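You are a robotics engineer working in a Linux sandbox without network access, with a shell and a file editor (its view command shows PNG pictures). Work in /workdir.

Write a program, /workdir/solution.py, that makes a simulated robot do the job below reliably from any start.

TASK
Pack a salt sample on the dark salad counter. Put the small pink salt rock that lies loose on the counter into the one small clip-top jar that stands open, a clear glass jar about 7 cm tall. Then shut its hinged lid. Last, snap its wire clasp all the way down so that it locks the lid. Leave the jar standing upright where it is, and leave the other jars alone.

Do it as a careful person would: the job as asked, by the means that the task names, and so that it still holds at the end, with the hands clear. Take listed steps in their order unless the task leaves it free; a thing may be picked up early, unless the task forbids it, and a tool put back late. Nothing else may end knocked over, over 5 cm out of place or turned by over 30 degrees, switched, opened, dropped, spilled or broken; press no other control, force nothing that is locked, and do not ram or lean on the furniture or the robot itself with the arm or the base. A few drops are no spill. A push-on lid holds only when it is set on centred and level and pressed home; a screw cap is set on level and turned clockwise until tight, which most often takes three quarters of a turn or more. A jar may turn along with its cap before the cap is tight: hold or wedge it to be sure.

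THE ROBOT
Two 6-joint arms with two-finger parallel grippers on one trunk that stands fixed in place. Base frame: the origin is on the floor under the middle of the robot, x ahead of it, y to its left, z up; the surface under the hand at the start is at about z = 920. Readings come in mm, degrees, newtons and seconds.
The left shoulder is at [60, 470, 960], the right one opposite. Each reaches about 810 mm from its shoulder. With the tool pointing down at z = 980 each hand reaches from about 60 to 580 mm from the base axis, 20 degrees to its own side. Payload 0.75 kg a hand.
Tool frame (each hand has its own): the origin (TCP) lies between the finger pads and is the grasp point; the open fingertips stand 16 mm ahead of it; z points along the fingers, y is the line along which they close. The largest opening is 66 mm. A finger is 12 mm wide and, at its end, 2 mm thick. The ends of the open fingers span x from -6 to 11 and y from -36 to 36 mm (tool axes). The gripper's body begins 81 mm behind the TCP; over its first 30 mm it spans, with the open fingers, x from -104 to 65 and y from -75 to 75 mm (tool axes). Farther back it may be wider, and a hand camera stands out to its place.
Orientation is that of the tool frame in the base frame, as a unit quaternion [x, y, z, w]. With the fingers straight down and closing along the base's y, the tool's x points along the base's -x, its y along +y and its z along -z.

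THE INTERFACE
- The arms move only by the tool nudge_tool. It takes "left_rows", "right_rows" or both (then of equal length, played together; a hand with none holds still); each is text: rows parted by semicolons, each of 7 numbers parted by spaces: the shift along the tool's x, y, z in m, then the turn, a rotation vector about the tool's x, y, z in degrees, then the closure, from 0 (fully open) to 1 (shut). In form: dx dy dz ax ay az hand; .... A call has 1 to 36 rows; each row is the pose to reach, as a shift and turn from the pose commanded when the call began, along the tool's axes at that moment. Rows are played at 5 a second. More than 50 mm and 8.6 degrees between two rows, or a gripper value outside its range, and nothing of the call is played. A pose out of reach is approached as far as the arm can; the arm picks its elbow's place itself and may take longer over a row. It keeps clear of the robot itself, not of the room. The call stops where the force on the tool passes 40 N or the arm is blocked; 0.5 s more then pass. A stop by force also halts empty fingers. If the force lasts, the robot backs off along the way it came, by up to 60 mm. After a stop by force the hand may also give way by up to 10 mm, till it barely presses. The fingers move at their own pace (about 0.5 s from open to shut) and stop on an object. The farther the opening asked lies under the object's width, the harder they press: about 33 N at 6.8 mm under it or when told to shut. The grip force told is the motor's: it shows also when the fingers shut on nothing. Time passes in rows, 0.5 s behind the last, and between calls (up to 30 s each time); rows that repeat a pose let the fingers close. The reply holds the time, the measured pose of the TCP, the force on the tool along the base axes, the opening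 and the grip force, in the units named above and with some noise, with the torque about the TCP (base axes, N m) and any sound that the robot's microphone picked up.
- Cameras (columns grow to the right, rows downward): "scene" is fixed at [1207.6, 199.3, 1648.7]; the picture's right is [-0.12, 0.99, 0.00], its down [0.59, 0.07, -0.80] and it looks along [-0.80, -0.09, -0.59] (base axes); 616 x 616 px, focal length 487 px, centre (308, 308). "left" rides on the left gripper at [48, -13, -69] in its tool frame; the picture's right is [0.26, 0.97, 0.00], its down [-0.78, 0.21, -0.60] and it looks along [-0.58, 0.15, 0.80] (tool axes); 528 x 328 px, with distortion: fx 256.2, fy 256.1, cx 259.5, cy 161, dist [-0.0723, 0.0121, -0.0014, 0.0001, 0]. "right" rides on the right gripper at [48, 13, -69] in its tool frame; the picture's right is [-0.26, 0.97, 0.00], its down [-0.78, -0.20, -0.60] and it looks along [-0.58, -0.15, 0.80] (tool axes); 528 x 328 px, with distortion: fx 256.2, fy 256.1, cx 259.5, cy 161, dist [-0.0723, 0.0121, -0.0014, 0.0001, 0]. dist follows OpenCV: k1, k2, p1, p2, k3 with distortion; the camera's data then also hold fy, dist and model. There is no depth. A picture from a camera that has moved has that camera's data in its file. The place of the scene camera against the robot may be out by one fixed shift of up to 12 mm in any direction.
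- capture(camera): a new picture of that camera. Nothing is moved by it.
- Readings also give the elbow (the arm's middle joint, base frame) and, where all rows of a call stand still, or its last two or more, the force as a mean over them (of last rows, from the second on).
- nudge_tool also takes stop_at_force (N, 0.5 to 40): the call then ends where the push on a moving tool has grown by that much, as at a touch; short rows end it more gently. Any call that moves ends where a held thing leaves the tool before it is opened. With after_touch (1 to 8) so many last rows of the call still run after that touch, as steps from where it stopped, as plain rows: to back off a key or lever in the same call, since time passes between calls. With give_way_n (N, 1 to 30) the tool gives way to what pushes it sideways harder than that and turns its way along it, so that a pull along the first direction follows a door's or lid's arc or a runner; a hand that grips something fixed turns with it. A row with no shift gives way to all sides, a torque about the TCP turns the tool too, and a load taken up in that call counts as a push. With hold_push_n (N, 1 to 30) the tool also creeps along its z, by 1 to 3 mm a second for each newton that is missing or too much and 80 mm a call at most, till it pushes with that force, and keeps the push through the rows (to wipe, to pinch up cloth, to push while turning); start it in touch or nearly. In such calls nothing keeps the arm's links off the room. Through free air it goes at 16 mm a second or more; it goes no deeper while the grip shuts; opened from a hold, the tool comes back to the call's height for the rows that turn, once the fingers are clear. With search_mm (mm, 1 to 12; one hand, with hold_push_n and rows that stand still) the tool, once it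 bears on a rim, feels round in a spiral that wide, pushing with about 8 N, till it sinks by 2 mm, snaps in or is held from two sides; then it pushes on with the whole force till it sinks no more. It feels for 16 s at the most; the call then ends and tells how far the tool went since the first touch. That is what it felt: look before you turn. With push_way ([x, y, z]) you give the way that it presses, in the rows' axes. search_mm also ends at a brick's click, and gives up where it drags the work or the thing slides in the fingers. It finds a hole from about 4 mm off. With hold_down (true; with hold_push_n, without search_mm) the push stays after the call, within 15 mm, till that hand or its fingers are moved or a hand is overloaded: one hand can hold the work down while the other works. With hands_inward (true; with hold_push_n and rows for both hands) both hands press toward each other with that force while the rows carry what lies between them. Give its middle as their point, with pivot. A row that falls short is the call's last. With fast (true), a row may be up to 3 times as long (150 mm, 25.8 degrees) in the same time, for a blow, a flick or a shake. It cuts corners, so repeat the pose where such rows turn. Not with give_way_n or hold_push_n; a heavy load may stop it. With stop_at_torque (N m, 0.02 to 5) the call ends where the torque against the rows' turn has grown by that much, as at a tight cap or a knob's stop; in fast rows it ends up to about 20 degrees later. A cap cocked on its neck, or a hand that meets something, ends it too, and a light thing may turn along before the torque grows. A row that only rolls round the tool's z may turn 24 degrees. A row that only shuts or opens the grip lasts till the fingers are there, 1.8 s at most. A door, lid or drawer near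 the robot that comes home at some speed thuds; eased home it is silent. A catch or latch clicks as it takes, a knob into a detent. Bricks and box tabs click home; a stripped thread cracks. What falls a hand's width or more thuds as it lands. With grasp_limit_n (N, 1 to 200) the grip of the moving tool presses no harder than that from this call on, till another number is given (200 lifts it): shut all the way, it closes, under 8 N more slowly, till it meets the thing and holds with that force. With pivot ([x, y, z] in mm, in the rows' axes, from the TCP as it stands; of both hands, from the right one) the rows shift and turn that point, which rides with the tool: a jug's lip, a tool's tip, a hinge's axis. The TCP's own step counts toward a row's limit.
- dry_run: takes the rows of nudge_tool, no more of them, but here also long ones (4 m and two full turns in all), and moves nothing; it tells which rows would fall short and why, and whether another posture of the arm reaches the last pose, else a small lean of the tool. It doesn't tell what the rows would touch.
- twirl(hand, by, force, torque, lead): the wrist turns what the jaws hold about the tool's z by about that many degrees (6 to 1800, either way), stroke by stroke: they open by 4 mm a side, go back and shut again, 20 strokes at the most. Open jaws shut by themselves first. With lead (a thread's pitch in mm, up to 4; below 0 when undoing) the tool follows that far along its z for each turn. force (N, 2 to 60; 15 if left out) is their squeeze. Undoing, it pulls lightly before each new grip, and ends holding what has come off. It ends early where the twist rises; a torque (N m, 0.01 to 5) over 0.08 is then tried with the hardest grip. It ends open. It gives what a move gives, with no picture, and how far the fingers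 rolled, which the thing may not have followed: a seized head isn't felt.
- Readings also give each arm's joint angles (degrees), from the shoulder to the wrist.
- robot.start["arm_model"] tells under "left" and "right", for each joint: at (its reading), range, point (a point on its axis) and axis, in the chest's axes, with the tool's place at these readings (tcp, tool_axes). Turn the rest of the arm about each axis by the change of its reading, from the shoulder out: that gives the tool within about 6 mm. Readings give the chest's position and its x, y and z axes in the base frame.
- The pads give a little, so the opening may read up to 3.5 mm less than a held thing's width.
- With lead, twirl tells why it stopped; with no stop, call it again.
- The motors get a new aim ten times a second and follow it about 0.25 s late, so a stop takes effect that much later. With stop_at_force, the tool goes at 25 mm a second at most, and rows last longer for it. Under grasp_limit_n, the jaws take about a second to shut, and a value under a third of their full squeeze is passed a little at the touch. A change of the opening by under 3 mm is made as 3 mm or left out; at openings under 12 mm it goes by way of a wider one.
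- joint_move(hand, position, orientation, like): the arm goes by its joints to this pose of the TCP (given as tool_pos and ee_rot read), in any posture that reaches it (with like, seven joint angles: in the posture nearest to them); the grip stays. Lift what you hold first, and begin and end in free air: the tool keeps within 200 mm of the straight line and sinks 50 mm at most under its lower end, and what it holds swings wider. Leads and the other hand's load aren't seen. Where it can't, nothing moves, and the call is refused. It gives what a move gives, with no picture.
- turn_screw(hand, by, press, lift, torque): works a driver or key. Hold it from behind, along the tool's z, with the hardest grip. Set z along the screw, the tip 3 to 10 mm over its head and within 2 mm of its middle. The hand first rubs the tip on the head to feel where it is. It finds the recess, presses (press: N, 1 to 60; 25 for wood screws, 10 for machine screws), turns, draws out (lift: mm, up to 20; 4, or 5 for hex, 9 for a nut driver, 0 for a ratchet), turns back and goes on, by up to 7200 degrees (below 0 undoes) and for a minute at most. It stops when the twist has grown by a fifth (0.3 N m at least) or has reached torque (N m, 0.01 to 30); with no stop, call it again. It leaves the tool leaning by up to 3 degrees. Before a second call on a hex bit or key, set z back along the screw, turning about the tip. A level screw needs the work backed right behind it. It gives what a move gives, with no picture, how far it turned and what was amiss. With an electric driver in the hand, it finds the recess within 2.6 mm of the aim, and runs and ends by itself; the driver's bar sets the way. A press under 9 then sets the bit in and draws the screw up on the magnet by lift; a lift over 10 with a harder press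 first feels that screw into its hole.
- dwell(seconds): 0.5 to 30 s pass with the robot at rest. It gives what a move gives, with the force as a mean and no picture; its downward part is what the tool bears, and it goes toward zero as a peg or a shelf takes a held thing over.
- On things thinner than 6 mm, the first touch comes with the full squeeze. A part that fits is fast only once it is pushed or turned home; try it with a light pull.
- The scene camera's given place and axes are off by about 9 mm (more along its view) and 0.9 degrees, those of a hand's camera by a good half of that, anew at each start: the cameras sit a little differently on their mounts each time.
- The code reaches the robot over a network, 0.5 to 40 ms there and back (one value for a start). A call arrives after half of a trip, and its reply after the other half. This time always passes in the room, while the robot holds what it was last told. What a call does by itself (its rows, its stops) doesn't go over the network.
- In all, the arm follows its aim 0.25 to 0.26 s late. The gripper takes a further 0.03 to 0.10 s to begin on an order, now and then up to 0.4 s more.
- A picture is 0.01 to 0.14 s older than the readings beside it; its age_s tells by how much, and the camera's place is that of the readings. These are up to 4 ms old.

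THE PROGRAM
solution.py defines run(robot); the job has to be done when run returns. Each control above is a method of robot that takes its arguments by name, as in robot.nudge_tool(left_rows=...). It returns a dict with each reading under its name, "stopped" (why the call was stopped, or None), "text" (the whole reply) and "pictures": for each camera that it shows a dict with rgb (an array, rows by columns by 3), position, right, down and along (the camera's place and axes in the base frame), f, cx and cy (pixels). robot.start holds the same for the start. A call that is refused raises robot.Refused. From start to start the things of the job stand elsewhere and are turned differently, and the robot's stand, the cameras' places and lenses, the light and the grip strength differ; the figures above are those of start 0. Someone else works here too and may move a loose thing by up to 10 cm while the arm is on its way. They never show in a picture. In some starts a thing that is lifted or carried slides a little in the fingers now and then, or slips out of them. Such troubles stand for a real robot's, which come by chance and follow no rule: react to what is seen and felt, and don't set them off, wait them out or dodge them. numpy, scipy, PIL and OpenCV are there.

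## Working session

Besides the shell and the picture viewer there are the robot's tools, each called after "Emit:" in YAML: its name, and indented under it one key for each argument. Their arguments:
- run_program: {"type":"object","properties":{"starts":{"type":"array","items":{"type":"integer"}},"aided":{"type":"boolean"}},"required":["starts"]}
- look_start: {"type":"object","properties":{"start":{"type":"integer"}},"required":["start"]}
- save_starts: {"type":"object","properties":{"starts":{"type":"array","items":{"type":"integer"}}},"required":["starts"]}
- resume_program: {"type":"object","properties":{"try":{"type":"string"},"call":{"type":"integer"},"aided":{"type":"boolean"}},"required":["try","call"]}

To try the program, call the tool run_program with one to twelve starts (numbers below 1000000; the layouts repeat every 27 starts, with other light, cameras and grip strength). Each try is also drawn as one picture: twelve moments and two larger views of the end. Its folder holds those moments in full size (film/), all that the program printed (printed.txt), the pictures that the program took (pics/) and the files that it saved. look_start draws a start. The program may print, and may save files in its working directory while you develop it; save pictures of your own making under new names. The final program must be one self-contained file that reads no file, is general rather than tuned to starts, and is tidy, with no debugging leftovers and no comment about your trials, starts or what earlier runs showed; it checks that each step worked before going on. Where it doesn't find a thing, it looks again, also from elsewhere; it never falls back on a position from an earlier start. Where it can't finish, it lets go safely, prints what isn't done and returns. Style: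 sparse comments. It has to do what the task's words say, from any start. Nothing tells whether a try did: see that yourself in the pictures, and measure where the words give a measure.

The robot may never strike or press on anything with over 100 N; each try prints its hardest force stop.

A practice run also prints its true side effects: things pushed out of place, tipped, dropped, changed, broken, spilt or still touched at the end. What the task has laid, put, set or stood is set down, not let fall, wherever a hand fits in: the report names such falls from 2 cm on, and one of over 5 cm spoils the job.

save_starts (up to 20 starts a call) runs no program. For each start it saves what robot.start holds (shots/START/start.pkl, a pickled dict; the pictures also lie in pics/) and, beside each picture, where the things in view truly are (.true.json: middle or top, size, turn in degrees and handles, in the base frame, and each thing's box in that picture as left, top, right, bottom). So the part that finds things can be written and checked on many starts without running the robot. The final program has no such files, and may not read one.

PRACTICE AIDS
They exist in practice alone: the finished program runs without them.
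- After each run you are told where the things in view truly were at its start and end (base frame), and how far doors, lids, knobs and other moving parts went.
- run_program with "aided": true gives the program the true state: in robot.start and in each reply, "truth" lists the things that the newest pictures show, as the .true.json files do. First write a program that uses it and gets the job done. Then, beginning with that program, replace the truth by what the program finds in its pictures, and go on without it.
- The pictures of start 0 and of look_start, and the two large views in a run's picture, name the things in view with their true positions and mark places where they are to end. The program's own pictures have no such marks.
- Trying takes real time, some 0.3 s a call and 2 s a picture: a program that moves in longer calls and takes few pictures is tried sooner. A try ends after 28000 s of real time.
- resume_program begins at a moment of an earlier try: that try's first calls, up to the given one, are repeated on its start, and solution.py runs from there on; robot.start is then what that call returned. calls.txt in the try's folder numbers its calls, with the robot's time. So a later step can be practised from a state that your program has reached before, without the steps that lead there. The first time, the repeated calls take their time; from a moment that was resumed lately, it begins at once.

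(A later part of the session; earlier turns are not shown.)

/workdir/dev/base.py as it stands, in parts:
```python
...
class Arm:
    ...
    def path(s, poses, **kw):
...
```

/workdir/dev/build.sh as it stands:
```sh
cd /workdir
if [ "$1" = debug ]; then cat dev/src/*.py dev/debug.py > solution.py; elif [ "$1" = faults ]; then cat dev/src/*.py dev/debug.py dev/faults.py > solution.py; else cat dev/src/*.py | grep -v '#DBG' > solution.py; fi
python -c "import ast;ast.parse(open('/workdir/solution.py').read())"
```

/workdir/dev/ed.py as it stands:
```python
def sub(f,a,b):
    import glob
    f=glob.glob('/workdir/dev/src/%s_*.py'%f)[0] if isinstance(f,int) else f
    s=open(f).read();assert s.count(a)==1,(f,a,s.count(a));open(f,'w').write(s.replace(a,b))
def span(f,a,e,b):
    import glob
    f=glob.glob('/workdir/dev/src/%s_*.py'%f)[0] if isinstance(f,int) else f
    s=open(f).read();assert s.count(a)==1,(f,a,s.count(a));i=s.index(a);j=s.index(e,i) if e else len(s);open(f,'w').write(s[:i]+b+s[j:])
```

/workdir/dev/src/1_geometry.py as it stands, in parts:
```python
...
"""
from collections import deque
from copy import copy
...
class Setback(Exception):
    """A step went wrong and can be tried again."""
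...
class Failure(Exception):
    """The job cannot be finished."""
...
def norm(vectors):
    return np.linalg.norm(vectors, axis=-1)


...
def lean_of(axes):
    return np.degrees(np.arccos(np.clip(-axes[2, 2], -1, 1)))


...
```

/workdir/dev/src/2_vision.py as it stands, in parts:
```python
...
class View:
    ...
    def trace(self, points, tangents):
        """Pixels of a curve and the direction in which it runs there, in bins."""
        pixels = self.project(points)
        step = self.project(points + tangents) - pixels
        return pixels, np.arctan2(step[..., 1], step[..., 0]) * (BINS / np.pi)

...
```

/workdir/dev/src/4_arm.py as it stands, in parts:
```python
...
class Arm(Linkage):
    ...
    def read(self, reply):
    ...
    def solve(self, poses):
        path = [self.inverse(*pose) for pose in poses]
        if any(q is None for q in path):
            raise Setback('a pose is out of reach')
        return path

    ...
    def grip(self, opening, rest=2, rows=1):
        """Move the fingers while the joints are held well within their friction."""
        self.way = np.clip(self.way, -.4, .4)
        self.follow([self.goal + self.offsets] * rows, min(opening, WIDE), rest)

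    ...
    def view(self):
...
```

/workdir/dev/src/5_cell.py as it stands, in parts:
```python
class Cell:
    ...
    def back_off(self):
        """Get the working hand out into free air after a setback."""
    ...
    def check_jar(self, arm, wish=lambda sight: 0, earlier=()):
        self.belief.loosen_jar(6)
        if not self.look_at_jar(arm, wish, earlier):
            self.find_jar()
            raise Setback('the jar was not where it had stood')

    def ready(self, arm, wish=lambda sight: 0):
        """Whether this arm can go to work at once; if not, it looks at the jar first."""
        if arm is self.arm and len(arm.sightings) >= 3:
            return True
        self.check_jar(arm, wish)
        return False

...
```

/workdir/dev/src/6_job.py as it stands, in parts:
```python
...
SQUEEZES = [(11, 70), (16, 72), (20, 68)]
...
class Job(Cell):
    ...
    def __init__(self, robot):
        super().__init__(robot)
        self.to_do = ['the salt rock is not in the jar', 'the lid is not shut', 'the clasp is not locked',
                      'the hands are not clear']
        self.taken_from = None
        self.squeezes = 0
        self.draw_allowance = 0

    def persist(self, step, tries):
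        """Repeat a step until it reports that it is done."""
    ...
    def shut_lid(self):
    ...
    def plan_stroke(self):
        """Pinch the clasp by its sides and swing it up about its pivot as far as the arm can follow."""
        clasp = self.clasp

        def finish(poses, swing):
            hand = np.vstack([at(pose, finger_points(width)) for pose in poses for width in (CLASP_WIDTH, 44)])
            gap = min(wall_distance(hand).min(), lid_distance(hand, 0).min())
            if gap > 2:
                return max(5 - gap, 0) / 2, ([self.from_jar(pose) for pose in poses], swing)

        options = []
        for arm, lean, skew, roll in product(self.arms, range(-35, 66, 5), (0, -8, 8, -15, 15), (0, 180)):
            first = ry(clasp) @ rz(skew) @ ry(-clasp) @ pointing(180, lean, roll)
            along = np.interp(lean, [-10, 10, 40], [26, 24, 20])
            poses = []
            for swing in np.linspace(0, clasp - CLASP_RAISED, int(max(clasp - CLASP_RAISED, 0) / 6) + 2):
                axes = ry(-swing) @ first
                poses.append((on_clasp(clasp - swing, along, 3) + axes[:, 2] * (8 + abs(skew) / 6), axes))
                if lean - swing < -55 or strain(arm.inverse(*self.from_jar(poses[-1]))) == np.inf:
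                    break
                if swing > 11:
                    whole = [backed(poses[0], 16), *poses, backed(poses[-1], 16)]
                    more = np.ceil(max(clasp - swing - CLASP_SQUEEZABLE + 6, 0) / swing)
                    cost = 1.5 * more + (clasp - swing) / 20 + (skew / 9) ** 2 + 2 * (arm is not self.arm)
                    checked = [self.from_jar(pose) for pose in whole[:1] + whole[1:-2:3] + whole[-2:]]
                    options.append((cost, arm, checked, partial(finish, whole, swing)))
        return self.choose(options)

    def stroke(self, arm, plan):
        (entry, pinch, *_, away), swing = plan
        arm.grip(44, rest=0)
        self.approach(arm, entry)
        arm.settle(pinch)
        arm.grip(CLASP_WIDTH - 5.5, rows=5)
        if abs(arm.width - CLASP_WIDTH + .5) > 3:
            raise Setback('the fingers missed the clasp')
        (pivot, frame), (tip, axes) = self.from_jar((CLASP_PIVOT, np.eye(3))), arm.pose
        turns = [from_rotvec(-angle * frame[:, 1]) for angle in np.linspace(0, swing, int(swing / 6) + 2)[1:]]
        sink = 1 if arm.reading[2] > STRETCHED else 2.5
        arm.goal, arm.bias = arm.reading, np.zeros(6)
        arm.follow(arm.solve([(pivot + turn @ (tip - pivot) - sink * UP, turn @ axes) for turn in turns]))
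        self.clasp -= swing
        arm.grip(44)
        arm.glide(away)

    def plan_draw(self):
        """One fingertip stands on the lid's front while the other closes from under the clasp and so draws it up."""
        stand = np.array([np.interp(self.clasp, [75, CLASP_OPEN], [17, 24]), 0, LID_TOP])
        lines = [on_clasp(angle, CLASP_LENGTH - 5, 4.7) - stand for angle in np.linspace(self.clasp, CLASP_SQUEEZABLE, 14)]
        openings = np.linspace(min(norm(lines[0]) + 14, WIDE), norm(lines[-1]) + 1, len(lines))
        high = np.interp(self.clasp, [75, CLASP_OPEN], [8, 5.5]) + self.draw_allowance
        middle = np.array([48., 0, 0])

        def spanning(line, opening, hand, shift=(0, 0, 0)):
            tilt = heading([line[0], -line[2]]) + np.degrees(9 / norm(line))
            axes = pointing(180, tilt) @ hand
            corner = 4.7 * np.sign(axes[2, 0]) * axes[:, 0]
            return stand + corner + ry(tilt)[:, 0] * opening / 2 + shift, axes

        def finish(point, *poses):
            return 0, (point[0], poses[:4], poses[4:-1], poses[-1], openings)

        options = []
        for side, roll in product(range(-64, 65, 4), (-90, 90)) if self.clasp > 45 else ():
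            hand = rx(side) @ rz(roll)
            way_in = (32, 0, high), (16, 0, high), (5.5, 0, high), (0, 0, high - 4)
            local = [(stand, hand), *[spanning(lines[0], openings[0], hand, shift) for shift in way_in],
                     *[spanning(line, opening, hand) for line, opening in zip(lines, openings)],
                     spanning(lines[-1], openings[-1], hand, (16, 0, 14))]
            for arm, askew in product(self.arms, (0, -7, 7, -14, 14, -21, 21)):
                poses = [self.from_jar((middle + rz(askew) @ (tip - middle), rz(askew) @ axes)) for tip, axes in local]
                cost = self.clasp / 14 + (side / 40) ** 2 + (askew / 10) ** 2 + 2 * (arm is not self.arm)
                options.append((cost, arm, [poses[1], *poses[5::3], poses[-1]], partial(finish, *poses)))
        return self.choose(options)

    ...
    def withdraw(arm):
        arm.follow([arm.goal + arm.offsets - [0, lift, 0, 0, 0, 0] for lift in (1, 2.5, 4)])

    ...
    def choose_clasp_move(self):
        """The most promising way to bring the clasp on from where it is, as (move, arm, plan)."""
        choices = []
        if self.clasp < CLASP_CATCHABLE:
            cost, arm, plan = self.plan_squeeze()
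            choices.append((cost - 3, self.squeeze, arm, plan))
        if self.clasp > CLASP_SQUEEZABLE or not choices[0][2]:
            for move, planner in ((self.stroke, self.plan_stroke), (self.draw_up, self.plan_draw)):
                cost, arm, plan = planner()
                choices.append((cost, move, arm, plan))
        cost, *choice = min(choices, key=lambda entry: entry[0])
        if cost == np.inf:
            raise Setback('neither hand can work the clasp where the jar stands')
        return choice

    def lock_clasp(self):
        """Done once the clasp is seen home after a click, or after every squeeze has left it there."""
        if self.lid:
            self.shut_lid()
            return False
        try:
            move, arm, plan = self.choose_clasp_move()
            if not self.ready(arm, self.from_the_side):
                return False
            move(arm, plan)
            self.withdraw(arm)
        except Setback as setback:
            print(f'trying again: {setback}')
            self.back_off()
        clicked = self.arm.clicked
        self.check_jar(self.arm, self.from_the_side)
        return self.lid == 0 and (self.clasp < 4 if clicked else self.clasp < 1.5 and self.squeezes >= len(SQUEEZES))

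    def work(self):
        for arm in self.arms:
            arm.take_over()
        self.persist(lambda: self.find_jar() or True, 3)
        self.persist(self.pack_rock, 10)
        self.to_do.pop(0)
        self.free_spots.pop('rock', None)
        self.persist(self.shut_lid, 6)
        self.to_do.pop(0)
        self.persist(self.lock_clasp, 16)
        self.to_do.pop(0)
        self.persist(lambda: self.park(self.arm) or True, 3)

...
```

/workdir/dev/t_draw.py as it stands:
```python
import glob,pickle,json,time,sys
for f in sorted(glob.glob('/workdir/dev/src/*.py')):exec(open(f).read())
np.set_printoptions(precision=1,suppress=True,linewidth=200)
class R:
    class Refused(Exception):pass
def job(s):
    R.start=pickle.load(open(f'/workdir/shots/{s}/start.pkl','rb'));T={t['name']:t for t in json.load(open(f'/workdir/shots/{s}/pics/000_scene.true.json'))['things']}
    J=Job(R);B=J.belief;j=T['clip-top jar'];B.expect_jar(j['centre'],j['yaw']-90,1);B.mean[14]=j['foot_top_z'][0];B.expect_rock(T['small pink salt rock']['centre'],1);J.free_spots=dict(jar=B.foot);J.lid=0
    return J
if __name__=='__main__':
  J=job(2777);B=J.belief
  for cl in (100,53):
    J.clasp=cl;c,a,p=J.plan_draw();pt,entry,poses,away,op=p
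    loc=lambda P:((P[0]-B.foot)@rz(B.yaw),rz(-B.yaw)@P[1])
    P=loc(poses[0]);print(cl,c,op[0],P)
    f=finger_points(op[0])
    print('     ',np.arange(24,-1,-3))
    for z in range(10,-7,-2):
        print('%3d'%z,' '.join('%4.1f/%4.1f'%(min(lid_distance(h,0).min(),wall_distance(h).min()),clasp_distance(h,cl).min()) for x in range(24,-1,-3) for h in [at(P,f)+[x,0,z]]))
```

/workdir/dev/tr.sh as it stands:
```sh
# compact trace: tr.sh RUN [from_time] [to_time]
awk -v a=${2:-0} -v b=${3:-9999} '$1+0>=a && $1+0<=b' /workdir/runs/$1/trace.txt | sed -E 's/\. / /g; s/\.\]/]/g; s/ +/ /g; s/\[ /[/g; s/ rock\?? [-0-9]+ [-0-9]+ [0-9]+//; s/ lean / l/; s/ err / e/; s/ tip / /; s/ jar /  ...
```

```bash
cd /workdir; sh dev/tr.sh 052_start178 | awk '/plan_stroke/{f=1} f' | grep -E 'SEE|PLAN|stroke|squeeze |draw_up ' | grep -v -E 'inf None' | cut -c1-110 | head -120
```

```text
 84.6 PLAN choose_clasp_move/plan_stroke 9.5 left 0.6s
 84.6 PLAN choose_clasp_move/plan_draw 13.1 left 0.1s
 88.8 l stroke/grip 1 e[-1 -1 -2] [36 -48 116] l15 F [2 -4 -2] w 44.1 g 0.0 
 94.9 l stroke/approach 6 e[-1 -1 4] [62 -2 49] l8 F [-3 5 3] w 44.1 g 0.0 
 98.0 l stroke/settle 2 e[2 1 1] [60 3 30] l9 F [-16 24 -7] w 44.1 g 0.0 
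 98.9 l stroke/settle 2 e[0 0 0] [61 1 30] l8 F [-15 23 -7] w 44.1 g 0.1 
100.9 l stroke/grip 7 e[0 -1 2] [63 2 31] l8 F [6 -9 8] w 19.9 g 20.4 
102.6 l lock_clasp/stroke 6 e[2 1 7] [65 4 49] l30 F [12 -13 6] w 19.5 g 19.3 
103.7 l stroke/grip 3 e[1 0 8] [66 3 50] l31 F [4 -2 2] w 44.5 g 0.2 
104.8 l stroke/glide 3 e[0 0 -2] [58 -1 55] l29 F [0 -2 -9] w 44.5 g 0.1 
111.7 SEE True 0.60 [2.8 -2.8 -0.2 -0.2 0.2 8.1] 1.5 [411.3 88.3 925.2] yaw -86.1 lid 0 cl 84.3 
111.7 PLAN choose_clasp_move/plan_stroke 8.9 left 0.7s
111.7 PLAN choose_clasp_move/plan_draw 11.1 right 0.1s
115.9 l stroke/grip 1 e[1 0 1] [25 -53 119] l15 F [-2 1 -2] w 44.1 g 0.1 
121.8 l stroke/approach 6 e[1 0 4] [62 1 58] l10 F [4 -5 6] w 44.1 g 0.1 
126.7 l stroke/grip 7 e[-1 0 3] [65 -1 41] l10 F [-13 17 0] w 19.1 g 16.6 
128.0 l lock_clasp/stroke 4 e[0 1 0] [64 0 47] l27 F [17 -18 3] w 19.5 g 16.7 
129.2 l stroke/grip 3 e[0 1 0] [64 0 47] l27 F [-1 1 -4] w 44.5 g 0.0 
130.3 l stroke/glide 3 e[1 1 -1] [58 1 59] l27 F [1 -2 -9] w 44.5 g 0.2 
137.0 SEE True 0.61 [-0.3 -0.3 0 -0.4 0.2 -0.7] 0.6 [411.1 88 925.2] yaw -86.8 lid 0 cl 79.9 
137.0 PLAN choose_clasp_move/plan_stroke 7.5 left 0.6s
137.0 PLAN choose_clasp_move/plan_draw 10.4 right 0.2s
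141.1 l stroke/grip 1 e[-2 -1 5] [29 -53 122] l15 F [-7 13 -6] w 44.1 g 0.0 
147.2 l stroke/approach 6 e[0 1 4] [61 0 60] l10 F [-10 11 -2] w 44.1 g 0.0 
151.4 l stroke/grip 7 e[-1 0 3] [65 -1 43] l10 F [-19 23 -3] w 19.1 g 15.9 
152.7 l lock_clasp/stroke 4 e[0 0 -2] [64 0 46] l27 F [17 -19 2] w 19.1 g 15.7 
153.8 l stroke/grip 3 e[0 0 -2] [64 0 47] l28 F [9 -10 1] w 44.5 g 0.1 
155.0 l stroke/glide 3 e[0 1 -1] [57 0 61] l27 F [-1 -2 -8] w 44.5 g 0.0 
161.7 SEE True 0.60 [0.2 1 0.1 -0.3 0.1 -1.8] 0.5 [411.3 89 925.2] yaw -88.5 lid 0 cl 75.1 
161.7 PLAN choose_clasp_move/plan_stroke 7.0 left 0.7s
161.7 PLAN choose_clasp_move/plan_draw 9.7 right 0.2s
165.8 l stroke/grip 1 e[-1 1 3] [30 -52 120] l15 F [-8 16 -9] w 44.1 g 0.0 
171.4 l stroke/approach 6 e[1 -1 5] [64 0 61] l10 F [-9 12 -1] w 44.1 g 0.1 
175.7 l stroke/grip 7 e[0 1 1] [62 2 41] l9 F [-13 21 -2] w 19.5 g 20.7 
177.4 l lock_clasp/stroke 6 e[2 3 6] [59 3 57] l33 F [12 -13 6] w 19.1 g 20.2 
178.5 l stroke/grip 3 e[2 1 6] [61 3 56] l33 F [3 -3 0] w 44.5 g 0.0 
179.7 l stroke/glide 3 e[0 0 -2] [55 -1 65] l33 F [13 -15 0] w 44.5 g 0.1 
186.4 SEE True 0.61 [1.5 1.2 0.1 -0.3 0.2 10.2] 1.7 [412.8 90.3 925.2] yaw -78.6 lid 0 cl 70.2 
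186.4 PLAN choose_clasp_move/plan_stroke 5.6 left 0.5s
186.4 PLAN choose_clasp_move/plan_draw 9.3 right 0.1s
190.3 l stroke/grip 1 e[-1 0 3] [20 -57 121] l15 F [2 -2 3] w 44.1 g 0.1 
196.2 l stroke/approach 6 e[1 0 7] [62 1 67] l11 F [2 -3 6] w 44.1 g 0.1 
200.4 l stroke/grip 7 e[0 0 3] [64 0 47] l10 F [2 -1 2] w 19.1 g 16.5 
201.9 l lock_clasp/stroke 5 e[1 2 1] [60 0 55] l32 F [16 -16 4] w 19.1 g 16.5 
203.0 l stroke/grip 3 e[1 1 0] [60 1 55] l32 F [5 -5 -2] w 44.5 g 0.1 
204.2 l stroke/glide 3 e[-1 1 -1] [53 0 67] l32 F [0 -1 -8] w 44.5 g 0.1 
210.7 SEE True 0.61 [-0.7 2.2 0.3 -0.2 0.2 0.3] 0.6 [412.3 92.6 925.3] yaw -78.3 lid 0 cl 69.1 
210.7 PLAN choose_clasp_move/plan_stroke 5.3 left 0.4s
210.7 PLAN choose_clasp_move/plan_draw 9.2 right 0.1s
214.6 l stroke/grip 1 e[0 0 2] [21 -54 120] l15 F [-6 13 -8] w 44.1 g 0.0 
220.5 l stroke/approach 6 e[1 0 6] [61 1 66] l11 F [1 -2 5] w 44.1 g 0.0 
224.7 l stroke/grip 7 e[0 -1 1] [65 -1 46] l10 F [2 -3 3] w 19.1 g 16.9 
226.2 l lock_clasp/stroke 5 e[1 1 0] [62 0 53] l31 F [15 -16 2] w 19.1 g 16.7 
227.3 l stroke/grip 3 e[0 1 -1] [62 0 53] l32 F [5 -6 -2] w 44.5 g 0.0 
228.4 l stroke/glide 3 e[0 1 -2] [53 0 66] l31 F [1 -2 -9] w 44.5 g 0.1 
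235.1 SEE True 0.62 [-0.6 1.8 -0.2 -0.3 0.2 0.2] 0.6 [411.6 94.3 925.2] yaw -78.0 lid 0 cl 63.2 
235.1 PLAN choose_clasp_move/plan_stroke 5.6 left 0.6s
235.1 PLAN choose_clasp_move/plan_draw 8.6 right 0.1s
239.3 l stroke/grip 1 e[-2 -1 4] [22 -56 122] l15 F [-10 18 -10] w 44.1 g 0.0 
244.8 l stroke/approach 6 e[-1 1 4] [60 0 67] l10 F [-8 9 -2] w 44.1 g 0.0 
249.0 l stroke/grip 7 e[0 0 4] [64 0 51] l11 F [-9 12 0] w 19.1 g 18.3 
250.5 l lock_clasp/stroke 5 e[1 1 -2] [59 1 56] l32 F [16 -15 3] w 19.1 g 17.8 
251.6 l stroke/grip 3 e[0 1 -2] [59 0 56] l32 F [1 -2 -4] w 44.1 g 0.0 
252.7 l stroke/glide 3 e[1 1 -2] [52 1 68] l31 F [2 -3 -7] w 44.1 g 0.1 
259.2 SEE True 0.62 [0.4 3.5 0.1 -0.3 0.2 -0.2] 0.8 [412.1 97.8 925.2] yaw -78.2 lid 0 cl 52.1 
259.2 PLAN choose_clasp_move/plan_squeeze 14.1 right 0.4s
259.2 PLAN choose_clasp_move/plan_stroke 4.2 left 0.5s
259.2 PLAN choose_clasp_move/plan_draw 7.5 right 0.1s
263.0 l stroke/grip 1 e[0 0 3] [22 -55 120] l15 F [2 -2 3] w 44.1 g 0.1 
268.7 l stroke/approach 6 e[1 0 4] [58 1 72] l11 F [-7 7 -1] w 44.1 g 0.0 
272.9 l stroke/grip 7 e[0 0 -1] [61 0 51] l10 F [-8 9 -1] w 19.5 g 16.9 
274.2 l lock_clasp/stroke 4 e[0 0 -1] [58 0 54] l26 F [17 -18 4] w 19.5 g 16.7 
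275.3 l stroke/grip 3 e[0 1 -1] [58 0 54] l26 F [0 0 -5] w 44.5 g 0.0 
276.4 l stroke/glide 3 e[0 1 -1] [51 0 71] l26 F [2 -3 -8] w 44.5 g 0.1 
282.9 SEE True 0.61 [-0.9 2.1 0 -0.3 0.2 0 ] 0.6 [411.2 99.9 925.3] yaw -78.2 lid 0 cl 45.0 
282.9 PLAN choose_clasp_move/plan_squeeze 10.1 right 0.3s
282.9 PLAN choose_clasp_move/plan_stroke 3.0 left 0.4s
286.5 l stroke/grip 1 e[-1 0 4] [20 -54 122] l15 F [-10 17 -10] w 44.1 g 0.0 
292.2 l stroke/approach 6 e[1 1 4] [56 1 74] l10 F [-14 16 -5] w 44.1 g 0.0 
296.4 l stroke/grip 7 e[0 0 6] [59 1 60] l10 F [4 -5 5] w 19.1 g 16.5 
297.7 l lock_clasp/stroke 4 e[0 1 0] [53 1 63] l28 F [16 -17 4] w 19.1 g 16.3 
298.8 l stroke/grip 3 e[1 1 0] [52 1 63] l28 F [3 -5 -2] w 44.5 g 0.1 
299.9 l stroke/glide 3 e[0 2 -2] [46 1 73] l28 F [2 -2 -8] w 44.5 g 0.0 
306.4 SEE True 0.61 [0.8 3.1 0 -0.5 0.2 0.2] 0.9 [412 102.9 925.3] yaw -77.8 lid 0 cl 33.7 
306.4 PLAN choose_clasp_move/plan_squeeze 3.6 left 0.1s
316.2 l lock_clasp/squeeze 4 e[-1 0 10] [40 -2 77] l44 F [-10 14 7] w 65.9 g 0.1 
318.3 l lock_clasp/squeeze 8 e[0 -1 10] [29 -1 81] l43 F [11 -27 10] w 42.5 g 2.6 
319.4 l lock_clasp/squeeze 3 e[1 0 19] [30 -1 81] l44 F [6 -20 23] w 42.5 g 2.5 
321.3 l lock_clasp/squeeze 4 e[1 0 19] [28 -1 81] l43 F [8 -19 10] w 38.6 g 8.9 heard: click 
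322.8 l lock_clasp/squeeze 5 e[-1 2 6] [31 -1 79] l44 F [-11 22 -2] w 51.1 g 0.6 
329.0 SEE True 0.56 [-0.2 0.9 -0.2 -0.4 0.2 -0.5] 0.7 [411.7 103.8 925.2] yaw -78.2 lid 0 cl 0.6 
```

```bash
cd /workdir && sh dev/tr.sh 052_start189 | awk '/plan_lid/{f=1} f' | cut -c1-110 | head -32
```

```text
 55.2 PLAN shut_lid/plan_lid 0.7 left 0.4s
 58.4 l shut_lid/grip 1 e[-1 0 -1] [-25 13 156] l30 F [-7 5 -9] w 0.0 g 26.1 
 61.2 l shut_lid/travel 11 e[0 0 1] [-103 -1 130] l20 F [0 -1 7] w 0.0 g 25.6 
 62.5 l settle/glide 4 e[0 0 1] [-99 -3 110] l20 F [0 -2 8] w 0.0 g 25.5 
 64.1 l settle/glide 5 e[-1 0 1] [-98 -4 92] l20 F [2 0 8] w 0.0 g 26.1 
 65.4 l shut_lid/glide 4 e[0 0 1] [-88 -2 104] l20 F [-14 8 -7] w 0.0 g 25.4 
 70.0 l shut_lid 20 e[0 0 0] [19 0 96] l20 F [3 -2 7] w 0.0 g 25.3 heard: thud 
 71.3 l shut_lid 4 e[1 0 -3] [15 2 126] l23 F [22 -11 9] w 0.0 g 25.4 
 72.3 l look/grip 2 e[1 0 -3] [15 2 126] l23 F [15 -7 5] w 65.8 g 0.2 
 75.1 l look/travel 11 e[-1 0 0] [21 70 107] l30 F [2 0 8] w 65.8 g 0.0 
 75.1 SEE True 0.56 [-0.1 1.6 -1 0.1 -0.4 0.2] 0.8 [554.5 242.5 932.3] yaw -2.3 lid 0 cl 99.4 
 75.1 PLAN choose_clasp_move/plan_stroke 19.3 left 0.4s
 75.1 PLAN choose_clasp_move/plan_draw inf None 0.0s
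 78.9 l stroke/grip 1 e[-1 0 1] [21 68 108] l30 F [-7 0 -2] w 43.9 g 0.0 
 84.3 l approach/travel 24 e[0 0 2] [59 2 88] l21 F [-19 6 -7] w 43.9 g 0.1 
 86.0 l stroke/approach 6 e[1 0 2] [62 2 46] l18 F [-31 11 -9] w 43.9 g 0.1 
 87.2 l settle/glide 3 e[0 0 -1] [63 0 35] l18 F [7 -2 7] w 43.9 g 0.0 
 88.3 l settle/glide 3 e[0 1 0] [65 -2 29] l18 F [6 -1 8] w 43.9 g 0.0 
 90.3 l stroke/grip 7 e[0 0 3] [64 -2 31] l18 F [-32 11 -5] w 19.7 g 29.0 
 91.4 l lock_clasp/stroke 3 e[-1 -1 6] [66 -4 41] l26 F [25 -8 8] w 19.9 g 29.7 
 92.6 l stroke/grip 3 e[0 -1 4] [66 -3 38] l26 F [3 -1 0] w 43.9 g 0.0 
 93.7 l stroke/glide 3 e[-1 -1 -4] [61 1 44] l25 F [2 -1 -8] w 43.9 g 0.1 
 95.1 l lock_clasp/withdraw 4 e[1 0 -4] [59 3 87] l29 F [0 -1 -9] w 43.9 g 0.0 
 96.0 l look/grip 2 e[2 1 -3] [60 3 87] l29 F [10 -4 -1] w 66.0 g 0.0 
101.7 l look/travel 25 e[-1 1 0] [21 71 107] l30 F [-1 0 5] w 66.0 g 0.0 
101.7 SEE True 0.55 [2.4 -2 -0.6 0 0 -1 ] 0.6 [557.1 240.8 932.2] yaw -3.2 lid 0 cl 95.3 
101.7 PLAN choose_clasp_move/plan_stroke 18.1 left 0.3s
101.7 PLAN choose_clasp_move/plan_draw inf None 0.0s
105.4 l stroke/grip 1 e[-2 1 0] [17 72 107] l30 F [-20 2 -9] w 43.9 g 0.0 
110.6 l approach/travel 23 e[0 0 1] [59 3 89] l21 F [-29 9 -11] w 43.9 g 0.1 
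112.4 l stroke/approach 6 e[0 0 1] [62 1 47] l18 F [-30 10 -10] w 43.9 g 0.1 
113.5 l settle/glide 3 e[0 1 -2] [64 1 35] l17 F [8 -2 8] w 43.9 g 0.0 
```

```bash
cd /workdir && cat > dev/t_strokes.py <<'E'
import re,glob,sys
import numpy as np
rows=[]
for f in sorted(glob.glob('/workdir/runs/*/trace.txt')):
    run=f.split('/')[3]
    if int(run[:3])<int(sys.argv[1]):continue
    last=None;o='';cur=None
    for l in open(f):
        m=re.search(r'SEE jar True .*\[\s*([-\d.]+)\s+([-\d.]+)\s+[-\d.]+\s*\] yaw ([-\d.]+) lid (\d+) cl ([\d.]+)',l)
        if m:
            s=np.array(list(map(float,m.groups())))
            if cur and last is not None:o+=' | %s %.0f>%.0f y%+.0f m%.0f'%(cur,last[4],s[4],(s[2]-last[2]+180)%360-180,np.hypot(*(s-last)[:2]))
            last=s;cur=None
        m=re.search(r'stroke/grip 7 .* lean (\d+) .* g ([\d.]+)',l)
        if m:cur='g%.0f l%s'%(float(m[2]),m[1])
        m=re.search(r'lock_clasp/stroke (\d+) .* lean (\d+)',l)
        if m and cur:cur+='/%s n%s'%(m[2],int(m[1])-1)
        if 'draw_up' in l:cur='DRAW'
        if 'squeeze/' in l and 'PLAN' not in l:cur='SQ'
    print(run[:3],run[9:],o.replace(' | ','|'))
E
python dev/t_strokes.py 41 | cut -c1-250
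```

```text
041 100003 |g33 l55/16 n7 99>61 y+1 m2|g33 l35/18 n3 61>44 y+0 m1|g33 l35/18 n3 44>27 y-1 m1|SQ 27>0 y-0 m3
041 100004 |g33 l21/21 n7 100>60 y+0 m0|g33 l8/23 n3 60>46 y-0 m1|SQ 46>1 y+0 m1
041 100029 |g29 l50/10 n7 100>61 y+1 m2|g30 l45/11 n6 61>27 y-0 m1|SQ 27>1 y+0 m1
041 100043 |g33 l13/20 n5 100>73 y-0 m2|g33 l9/19 n4 73>49 y-1 m2|g33 l10/21 n2 49>37 y+1 m1|SQ 37>1 y+0 m2
041 22 |g13 l36/9 n7 100>65 y-0 m2|g20 l24/11 n4 65>45 y-1 m2|SQ 45>0 y-0 m2
041 2756 |g25 l45/10 n6 99>65 y-1 m1|g28 l50/12 n7 65>26 y+0 m3|SQ 26>0 y+0 m3
041 2777 |DRAW 100>54 y+1 m13|DRAW 54>54 y-3 m13|DRAW 54>53 y-4 m14|DRAW 53>53 y+1 m11|g29 l5/21 n3 52>36 y-0 m0|g28 l5/21 n3 36>24 y+5 m3|SQ 24>1 y+2 m1
041 35 |g26 l35/4 n7 99>62 y-0 m0|g29 l34/0 n6 62>27 y-2 m2|SQ 27>0 y+1 m0
041 38 |g19 l15/27 n3 100>86 y+11 m5|g20 l18/27 n2 86>79 y+9 m5|DRAW 81>26 y+2 m1|SQ 26>0 y-3 m2
041 41 |g26 l30/10 n7 100>60 y-1 m1|g20 l30/4 n6 60>29 y-1 m1|SQ 29>0 y-1 m1
042 2712 |g26 l15/23 n3 100>84 y-0 m1|DRAW 84>30 y-1 m1|SQ 30>0 y-2 m0
042 2723 |DRAW 100>33 y-1 m1|SQ 33>0 y+1 m2
042 2739 |DRAW 100>7 y+0 m2|SQ 7>0 y+1 m1
042 2750 |DRAW 100>48 y+1 m7|DRAW 48>32 y+0 m1|SQ 32>2 y+1 m4
042 2777 |DRAW 90>90 y+0 m8|DRAW 90>32 y-1 m3|SQ 32>2 y+1 m0
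042 2804 |DRAW 99>8 y+1 m1|SQ 8>1 y+1 m0
042 2858 |DRAW 100>41 y-4 m6|SQ 41>1 y-0 m0
042 2885 |DRAW 100>42 y-0 m6|SQ 42>2 y+0 m0
043 1 |g26 l50/10 n7 100>60 y-1 m2|g26 l50/16 n6 60>27 y-1 m2|SQ 27>1 y-3 m8
043 10 |g33 l65/26 n7 99>61 y+0 m1|DRAW 61>20 y+1 m0|SQ 20>0 y-0 m0
043 13 |g0 l40 100>100 y+0 m1|g20 l40/12 n5 100>74 y-0 m2|g20 l40/17 n4 74>49 y-1 m2|g19 l39/17 n4 49>27 y-0 m1|SQ 27>0 y+1 m4
043 16 |g22 l65/25 n7 100>62 y+0 m2|g23 l60/25 n6 62>26 y+0 m2|SQ 26>27 y+3 m7|SQ 27>0 y+0 m4
043 3 |g30 l30/11 n7 99>58 y+0 m1|g26 l30/2 n6 58>27 y+0 m2|SQ 27>0 y+0 m0
043 4 
043 6 |g25 l30/9 n7 99>61 y-0 m1|g22 l30/4 n6 61>28 y-0 m2|SQ 28>1 y+1 m0
043 7 |g33 l41/7 n7 100>60 y+1 m2|g34 l56/22 n6 60>27 y+2 m4|SQ 27>1 y+1 m2
044 300000 |g18 l20/19 n7 100>61 y+0 m1|g18 l30/5 n6 61>28 y+0 m1|SQ 28>1 y+2 m1
044 300001 |g30 l30/11 n7 98>59 y+0 m0|g30 l30/3 n6 59>27 y+1 m1|SQ 27>0 y+0 m0
044 300002 |g33 l65/25 n7 100>61 y-0 m1|g33 l60/26 n6 61>28 y-1 m1|SQ 28>1 y+1 m1
044 300003 |g25 l30/11 n7 99>58 y-0 m1|g20 l30/2 n6 58>27 y-1 m2|SQ 27>1 y+0 m0
044 300004 |g33 l41/8 n7 100>61 y+1 m3|g32 l55/20 n6 61>28 y+1 m2|SQ 28>1 y+1 m6
044 300005 |g28 l34/5 n7 100>63 y-3 m3|g28 l35/2 n7 63>25 y-1 m0|SQ 25>1 y+0 m0
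044 300006 |g26 l37/8 n7 100>61 y+0 m5|g18 l45/11 n6 61>28 y+1 m3|SQ 28>0 y-0 m1
044 300007 |g25 l15/24 n3 99>84 y-1 m1|g22 l13/23 n2 84>79 y-1 m1|g24 l15/23 n3 79>63 y-0 m1|g22 l9/22 n3 63>48 y+0 m2|g24 l12/22 n2 48>42 y-2 m0|SQ 42>0 y+2 m2
044 300008 |g34 l15/27 n3 100>89 y+7 m3|g26 l18/27 n2 89>87 y+6 m4
044 300009 |DRAW 100>24 y-2 m2|SQ 24>1 y-1 m0
044 300010 |g33 l45/9 n6 99>64 y+0 m1|g29 l35/13 n4 64>42 y+0 m1|g33 l36/19 n3 42>27 y-1 m2|SQ 27>1 y-1 m7
044 300011 |g32 l31/12 n7 100>61 y+0 m0|g33 l9/19 n4 61>41 y+2 m1|SQ 41>0 y-0 m2
051 0 |g19 l5/23 n5 99>72 y+1 m0|g20 l5/23 n5 72>44 y+1 m0|g19 l5/19 n4 44>20 y-0 m1|SQ 20>0 y-1 m1
051 108 |g24 l0/29 n5 100>73 y+2 m2|g26 l5/28 n4 73>57 y-0 m1|g24 l5/29 n4 57>36 y-1 m1|g24 l5/21 n3 36>20 y-1 m0|SQ 20>0 y+1 m4
051 12 |g31 l9/24 n5 100>74 y-0 m1|g32 l7/25 n4 74>54 y+1 m1|g32 l8/22 n3 54>45 y+4 m1|g32 l16/34 n3 45>32 y+2 m1|SQ 32>1 y-1 m3
051 145 |g21 l9/30 n4 99>79 y-2 m2|g22 l15/33 n3 79>68 y-1 m3|g22 l15/33 n3 68>65 y-2 m4|g22 l15/32 n3 65>55 y+1 m1|g22 l15/32 n3 55>47 y+1 m1|g22 l15/31 n3 47>38 y-0 m1|g22 l15/27 n2 38>27 y+1 m1|SQ 27>1 y+1 m0
051 26 |g23 l5/24 n5 100>73 y-1 m1|g22 l5/28 n4 73>55 y+1 m1|g23 l0/30 n5 55>32 y+2 m2|SQ 32>1 y-0 m1
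051 2765 
051 300008 |DRAW 100>25 y-1 m5|SQ 25>0 y-0 m2
051 38 |DRAW 100>27 y-0 m6|SQ 27>0 y-1 m2
052 100053 |g33 l30/10 n7 100>60 y+0 m2|g33 l30/4 n6 60>27 y-0 m1|SQ 27>0 y+1 m2
052 115 |g29 l42/8 n7 99>61 y+1 m2|g19 l56/21 n6 61>27 y+2 m2|SQ 27>0 y+0 m0
052 142 |g32 l65/26 n7 99>63 y-1 m1|DRAW 63>27 y-0 m1|SQ 27>2 y+1 m0
052 150 |g29 l36/9 n7 100>61 y-1 m4|g24 l41/7 n6 61>28 y-2 m3|SQ 28>0 y-1 m0
052 175 |g33 l40/1 n7 100>60 y+0 m2|g33 l40/6 n6 60>26 y-0 m1|SQ 26>0 y+0 m6
052 178 |g20 l8/30 n5 100>84 y+8 m4|g17 l10/27 n3 84>80 y-1 m0|g16 l10/27 n3 80>75 y-2 m1|g21 l9/33 n5 75>70 y+10 m2|g16 l10/32 n4 70>69 y+0 m2|g17 l10/31 n4 69>63 y+0 m2|g18 l11/32 n4 63>52 y-0 m4|g17 l10/26 n3 52>45 y+0 m2|g16 l10/28 n3 45>34 y+0 m
052 189 |g29 l18/26 n2 99>95 y-1 m3|g29 l18/27 n2 95>98 y-7 m6
052 195 |g24 l30/10 n7 100>60 y-1 m1|g24 l30/4 n6 60>28 y+0 m1|SQ 28>0 y+0 m1
052 220 |g28 l45/5 n7 100>60 y-1 m1|g28 l40/7 n6 60>27 y-1 m2|SQ 27>1 y+1 m0
052 2765 |DRAW 100>29 y+0 m6|SQ 29>0 y-2 m1
```

```bash
cd /workdir && cat > /tmp/t.py <<'E'
import sys;sys.path.append('/workdir/dev')
exec(open('/workdir/dev/t_draw.py').read().split("if __name__")[0])
def seq(J):
    o=''
    try:
        while 1:
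            m,a,p=J.choose_clasp_move();J.arm=a
            if m==J.stroke:J.clasp-=p[1];o+=' | %s%.0f l%.0f >%.0f'%(a.side[0],min(q[2] for q in a.solve(p[0])),lean_of(p[0][0][1]),J.clasp)
            elif m==J.draw_up:J.clasp=30;o+=' | DRAW %s l%.0f b%.0f'%(a.side[0],lean_of(p[2][0][1]),min(q[2] for q in a.solve(p[2])))
            else:o+=' | sq %s x%.0f l%.0f'%(a.side[0],p[0][0],lean_of(p[2]));break
    except Setback as f:o+=' NO_CLASP'
    return o
for d,y in ((0,0),(15,0),(25,0),(35,0),(0,10),(0,20),(15,15)):
    J=job(189);B=J.belief;a=J.arm=J.arms[0];v=(a.shoulder-B.foot)[:2];B.mean[12:14]+=v/norm(v)*d;B.mean[15]+=y
    print(d,y,B.foot,B.yaw,seq(J))
E
python /tmp/t.py; cat dev/src/3_belief.py
```

```text
0 0 [560. 240. 930.] -2.0  | l30 l18 >89 | l26 l18 >72 | l39 l20 >60 | l39 l20 >49 | l39 l20 >38 | l40 l20 >26 | sq l x1 l57
15 0 [546.4 246.3 930. ] -2.0  | l34 l13 >89 | l31 l13 >72 | l36 l15 >55 | l35 l15 >38 | l36 l15 >26 | sq l x1 l49
25 0 [537.3 250.4 930. ] -2.0  | l25 l9 >83 | l44 l15 >66 | l43 l15 >49 | l42 l15 >38 | l43 l15 >26 | sq l x1 l42
35 0 [528.2 254.6 930. ] -2.0  | l35 l9 >83 | l38 l10 >66 | l36 l10 >43 | l36 l10 >26 | sq l x1 l42
0 10 [560. 240. 930.] 8.0  | DRAW l l72 b59 | sq l x4 l50
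0 20 [560. 240. 930.] 18.0  | DRAW l l72 b53 | sq l x4 l43
15 15 [546.4 246.3 930. ] 13.0  | l28 l15 >77 | l37 l15 >60 | l36 l15 >43 | l36 l15 >26 | sq l x1 l34
class Linkage:
    """The kinematics of one arm, with its six joints counted the same way on either side."""

    def __init__(self, side):
        self.side = side
        self.hand = 1 if side == 'left' else -1
        self.shoulder = np.array([60., 470. * self.hand, 960.])
        self.slots = np.arange(6) + (0 if side == 'left' else 6)

    def chain(self, q):
        """Elbow, wrist and tool axes."""
        waist = rz(q[0])
        elbow = self.shoulder + waist @ ry(q[1] + CRANK)[:, 2] * UPPER_ARM
        forearm = waist @ ry(q[1] + q[2])
        return elbow, elbow + forearm[:, 2] * FOREARM, forearm @ rz(q[3]) @ ry(q[4]) @ rz(q[5])

    def forward(self, q):
        _, wrist, axes = self.chain(q)
        return wrist + axes @ (TIP + HAND * UP), axes

    def inverse(self, tip, axes):
        wrist = tip - axes @ (TIP + HAND * UP) - self.shoulder
        span = norm(wrist)
        if not 50 < span < UPPER_ARM + FOREARM:
            return None
        bend = np.degrees(np.arccos((span ** 2 - UPPER_ARM ** 2 - FOREARM ** 2) / (2 * UPPER_ARM * FOREARM)))
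        upper = np.degrees(np.arccos(wrist[2] / span) - np.arcsin(FOREARM * np.sin(np.radians(bend)) / span))
        rest = (rz(heading(wrist)) @ ry(upper + bend)).T @ axes
        return np.array([heading(wrist), upper - CRANK, bend + CRANK, heading(rest[:2, 2]),
                         np.degrees(np.arccos(np.clip(rest[2, 2], -1, 1))), heading([-rest[2, 0], rest[2, 1]])])


class Belief:
    """A Kalman filter over the arms' joint offsets and the places of the jar and the rock."""

    JAR, ROCK = np.arange(12, 16), np.arange(16, 19)

    def __init__(self, arms):
        self.mean = np.zeros(19)
        self.cov = np.zeros((19, 19))
        for arm in arms:
            q = arm.inverse(arm.shoulder + [380, 0, 25], pointing(0, 15))
            slope = jacobian(lambda v: arm.forward(v)[0], q)[1] / np.array([[5.], [4.], [3.]])
            information = slope.T @ slope + np.diag(np.array([1.5, 1.2, 1.2, 3, 3, 3.5]) ** -2)
            self.cov[np.ix_(arm.slots, arm.slots)] = np.linalg.inv(information)
        self.assume(self.JAR[2:3], [COUNTER], [10])

    @property
    def foot(self):
        return self.mean[self.JAR[:3]]

    @property
    def yaw(self):
        return self.mean[self.JAR[3]]

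    @property
    def rock(self):
        return self.mean[self.ROCK] + self.foot * UP

    def spread_of(self, slots):
        return np.sqrt(self.cov[slots, slots])

    def assume(self, slots, values, spreads):
        self.mean[slots] = values
        self.cov[slots] = self.cov[:, slots] = 0
        self.cov[slots, slots] = np.square(spreads)

    def expect_jar(self, place, yaw, doubt):
        self.assume(self.JAR[[0, 1, 3]], [place[0], place[1], yaw], [doubt] * 3)

    def loosen_jar(self, doubt):
        slots = self.JAR[[0, 1, 3]]
        self.cov[slots, slots] += doubt ** 2

    def expect_rock(self, place, doubt):
        self.assume(self.ROCK, [place[0], place[1], ROCK_RADIUS], [doubt, doubt, 2.5])

    def update(self, misfit, noise, gate):
        """Take in a measurement unless it is more than gate standard deviations off."""
        x = self.mean
        for _ in range(3):
            miss, slope = jacobian(misfit, x)
            miss = miss + slope @ (self.mean - x)
            weight = np.linalg.inv(slope @ self.cov @ slope.T + noise)
            gain = self.cov @ slope.T @ weight
            x = self.mean - gain @ miss
        self.last = miss, np.sqrt(miss @ weight @ miss)  #DBG
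        if miss @ weight @ miss > gate ** 2:
            return False
        self.mean, self.cov = x, self.cov - gain @ slope @ self.cov
        self.cov = (self.cov + self.cov.T) / 2
        return True

    def see_jar(self, arm, fit, gate):
        view = fit.view
        middle = (fit.pose[:3] - view.place) @ view.axes
        upright = view.axes.T @ from_rotvec([*fit.pose[3:5], 0]) @ rz(fit.pose[5])

        def misfit(x):
            place, axes = arm.camera(arm.reading + x[arm.slots])
            jar = x[self.JAR]
            return np.r_[place + axes @ middle - jar[:3] - JAR_MIDDLE, to_rotvec(axes @ upright @ rz(-jar[3]))]

        sight = (fit.pose[:3] - view.place) * .008
        noise = 2 * fit.covariance + np.diag(np.square([.7, .7, .7, .6, .6, .7]))
        noise[:3, :3] += np.outer(sight, sight)
        return self.update(misfit, noise, gate)

    def see_rock(self, arm, view, place, gate):
        ray = (place - view.place) @ view.axes

        def misfit(x):
            camera, axes = arm.camera(arm.reading + x[arm.slots])
            local = (x[self.ROCK] + x[self.JAR[2]] * UP - camera) @ axes
            return local[:2] - ray[:2] * local[2] / ray[2]

        return self.update(misfit, np.eye(2) * 1.6 ** 2, gate)
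```

```bash
cd /workdir && PYTHONPATH=dev python - <<'E'
from ed import *
sub(6,'''            raise Setback('the fingers missed the clasp')
''','''            raise Setback('the fingers missed the clasp')
        arm.grip(0, rest=0)
''')
sub(6,'for arm, askew in product(self.arms, (0, -7, 7, -14, 14, -21, 21)):','for arm, askew in product(self.arms, range(-35, 36, 7)):')
sub(6,'(askew / 10) ** 2','(askew / 14) ** 2')
sub(6,'(skew / 9) ** 2','(skew / 7) ** 2')
sub(6,'''        self.draw_allowance = 0
''','''        self.draw_allowance = 0
        self.letdowns = Counter()
''')
sub(6,'''                choices.append((cost, move, arm, plan))
''','''                choices.append((cost + 2.5 * self.letdowns[move], move, arm, plan))
''')
span(6,'    def lock_clasp(self)','    def work(self)','''    def lock_clasp(self):
        """Done once the clasp is seen home after a click, or after every squeeze has left it there."""
        if self.lid:
            self.shut_lid()
            return False
        move, arm, plan = self.choose_clasp_move()
        if arm is None:
            self.check_jar(self.arm, self.from_the_side, [self.fit.view.axes])
            if self.choose_clasp_move()[1] is None:
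                raise Failure('neither hand can work the clasp where the jar stands')
            return False
        if not self.ready(arm, self.from_the_side):
            return False
        before = self.clasp
        try:
            move(arm, plan)
            self.withdraw(arm)
        except Setback as setback:
            print(f'trying again: {setback}')
            self.back_off()
        hoped = self.clasp
        self.check_jar(arm, self.from_the_side)
        self.letdowns[move] += self.clasp > (before + hoped) / 2 - 2
        return self.lid == 0 and (self.clasp < 4 if arm.clicked else self.clasp < 1.5 and self.squeezes >= len(SQUEEZES))

''')
sub(6,'''        cost, *choice = min(choices, key=lambda entry: entry[0])
        if cost == np.inf:
            raise Setback('neither hand can work the clasp where the jar stands')
        return choice
''','''        return min(choices, key=lambda entry: entry[0])[1:]
''')
sub(1,'from collections import deque','from collections import Counter, deque')
s=open('dev/t_plan.py').read().replace("m,a,p=J.choose_clasp_move();J.arm=a","m,a,p=J.choose_clasp_move();J.arm=a\n            if a is None:raise Setback()");open('dev/t_plan.py','w').write(s)
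E
grep -n choose_clasp_move dev/*.py | cut -c1-160; python dev/t_plan.py 189 142 178 39 2777 38 23 12 0 26 145 108 10 100043 100004 | cut -d'|' -f1,3- | cut -c1-4,35-; sh dev/build.sh debug
```

```text
dev/faults.py:46:@patch(Job, 'choose_clasp_move')
dev/t_plan.py:13:            m,a,p=J.choose_clasp_move();J.arm=a
dev/t_pop.py:21:            m,a,p=J.choose_clasp_move();J.arm=a
189  | DRAW l l72 b53 | sq l x4 l65 (1 1 1s)
142  | DRAW l l58 b48 | sq l x2 l29 (3 1 1s)
178 | l43>72 | l43>49 | l42>32 | sq l x4 l29 (1 1 5s)
39 lW r l64 b54 | sq r x4 l35 (1 1 1s)
27779 | DRAW l l67 b48 | sq l x4 l50 (1 1 1s)
38 l5 | DRAW r l72 b60 | sq r x4 l35 (3 1 1s)
23 r| DRAW l l63 b55 | sq l x4 l35 (1 1 1s)
12 l>72 | r44>49 | r40>38 | sq r x9 l25 (0 1 4s)
0 l l47>72 | l43>43 | l43>21 | sq l x-2 l15 (1 1 2s)
26 l l46>72 | l53>49 | l43>26 | sq l x1 l34 (1 1 3s)
145  | DRAW r l70 b60 | sq r x4 l35 (0 1 1s)
108  | l37>72 | l45>49 | l45>26 | sq l x1 l27 (1 1 3s)
10 r| l39>60 | l33>26 | sq l x2 l35 (1 1 2s)
1000z59 | r41>72 | r37>49 | r35>26 | sq r x2 l22 (1 1 5s)
1000z59 | l36>60 | l41>43 | sq l x12 l27 (1 1 3s)
```

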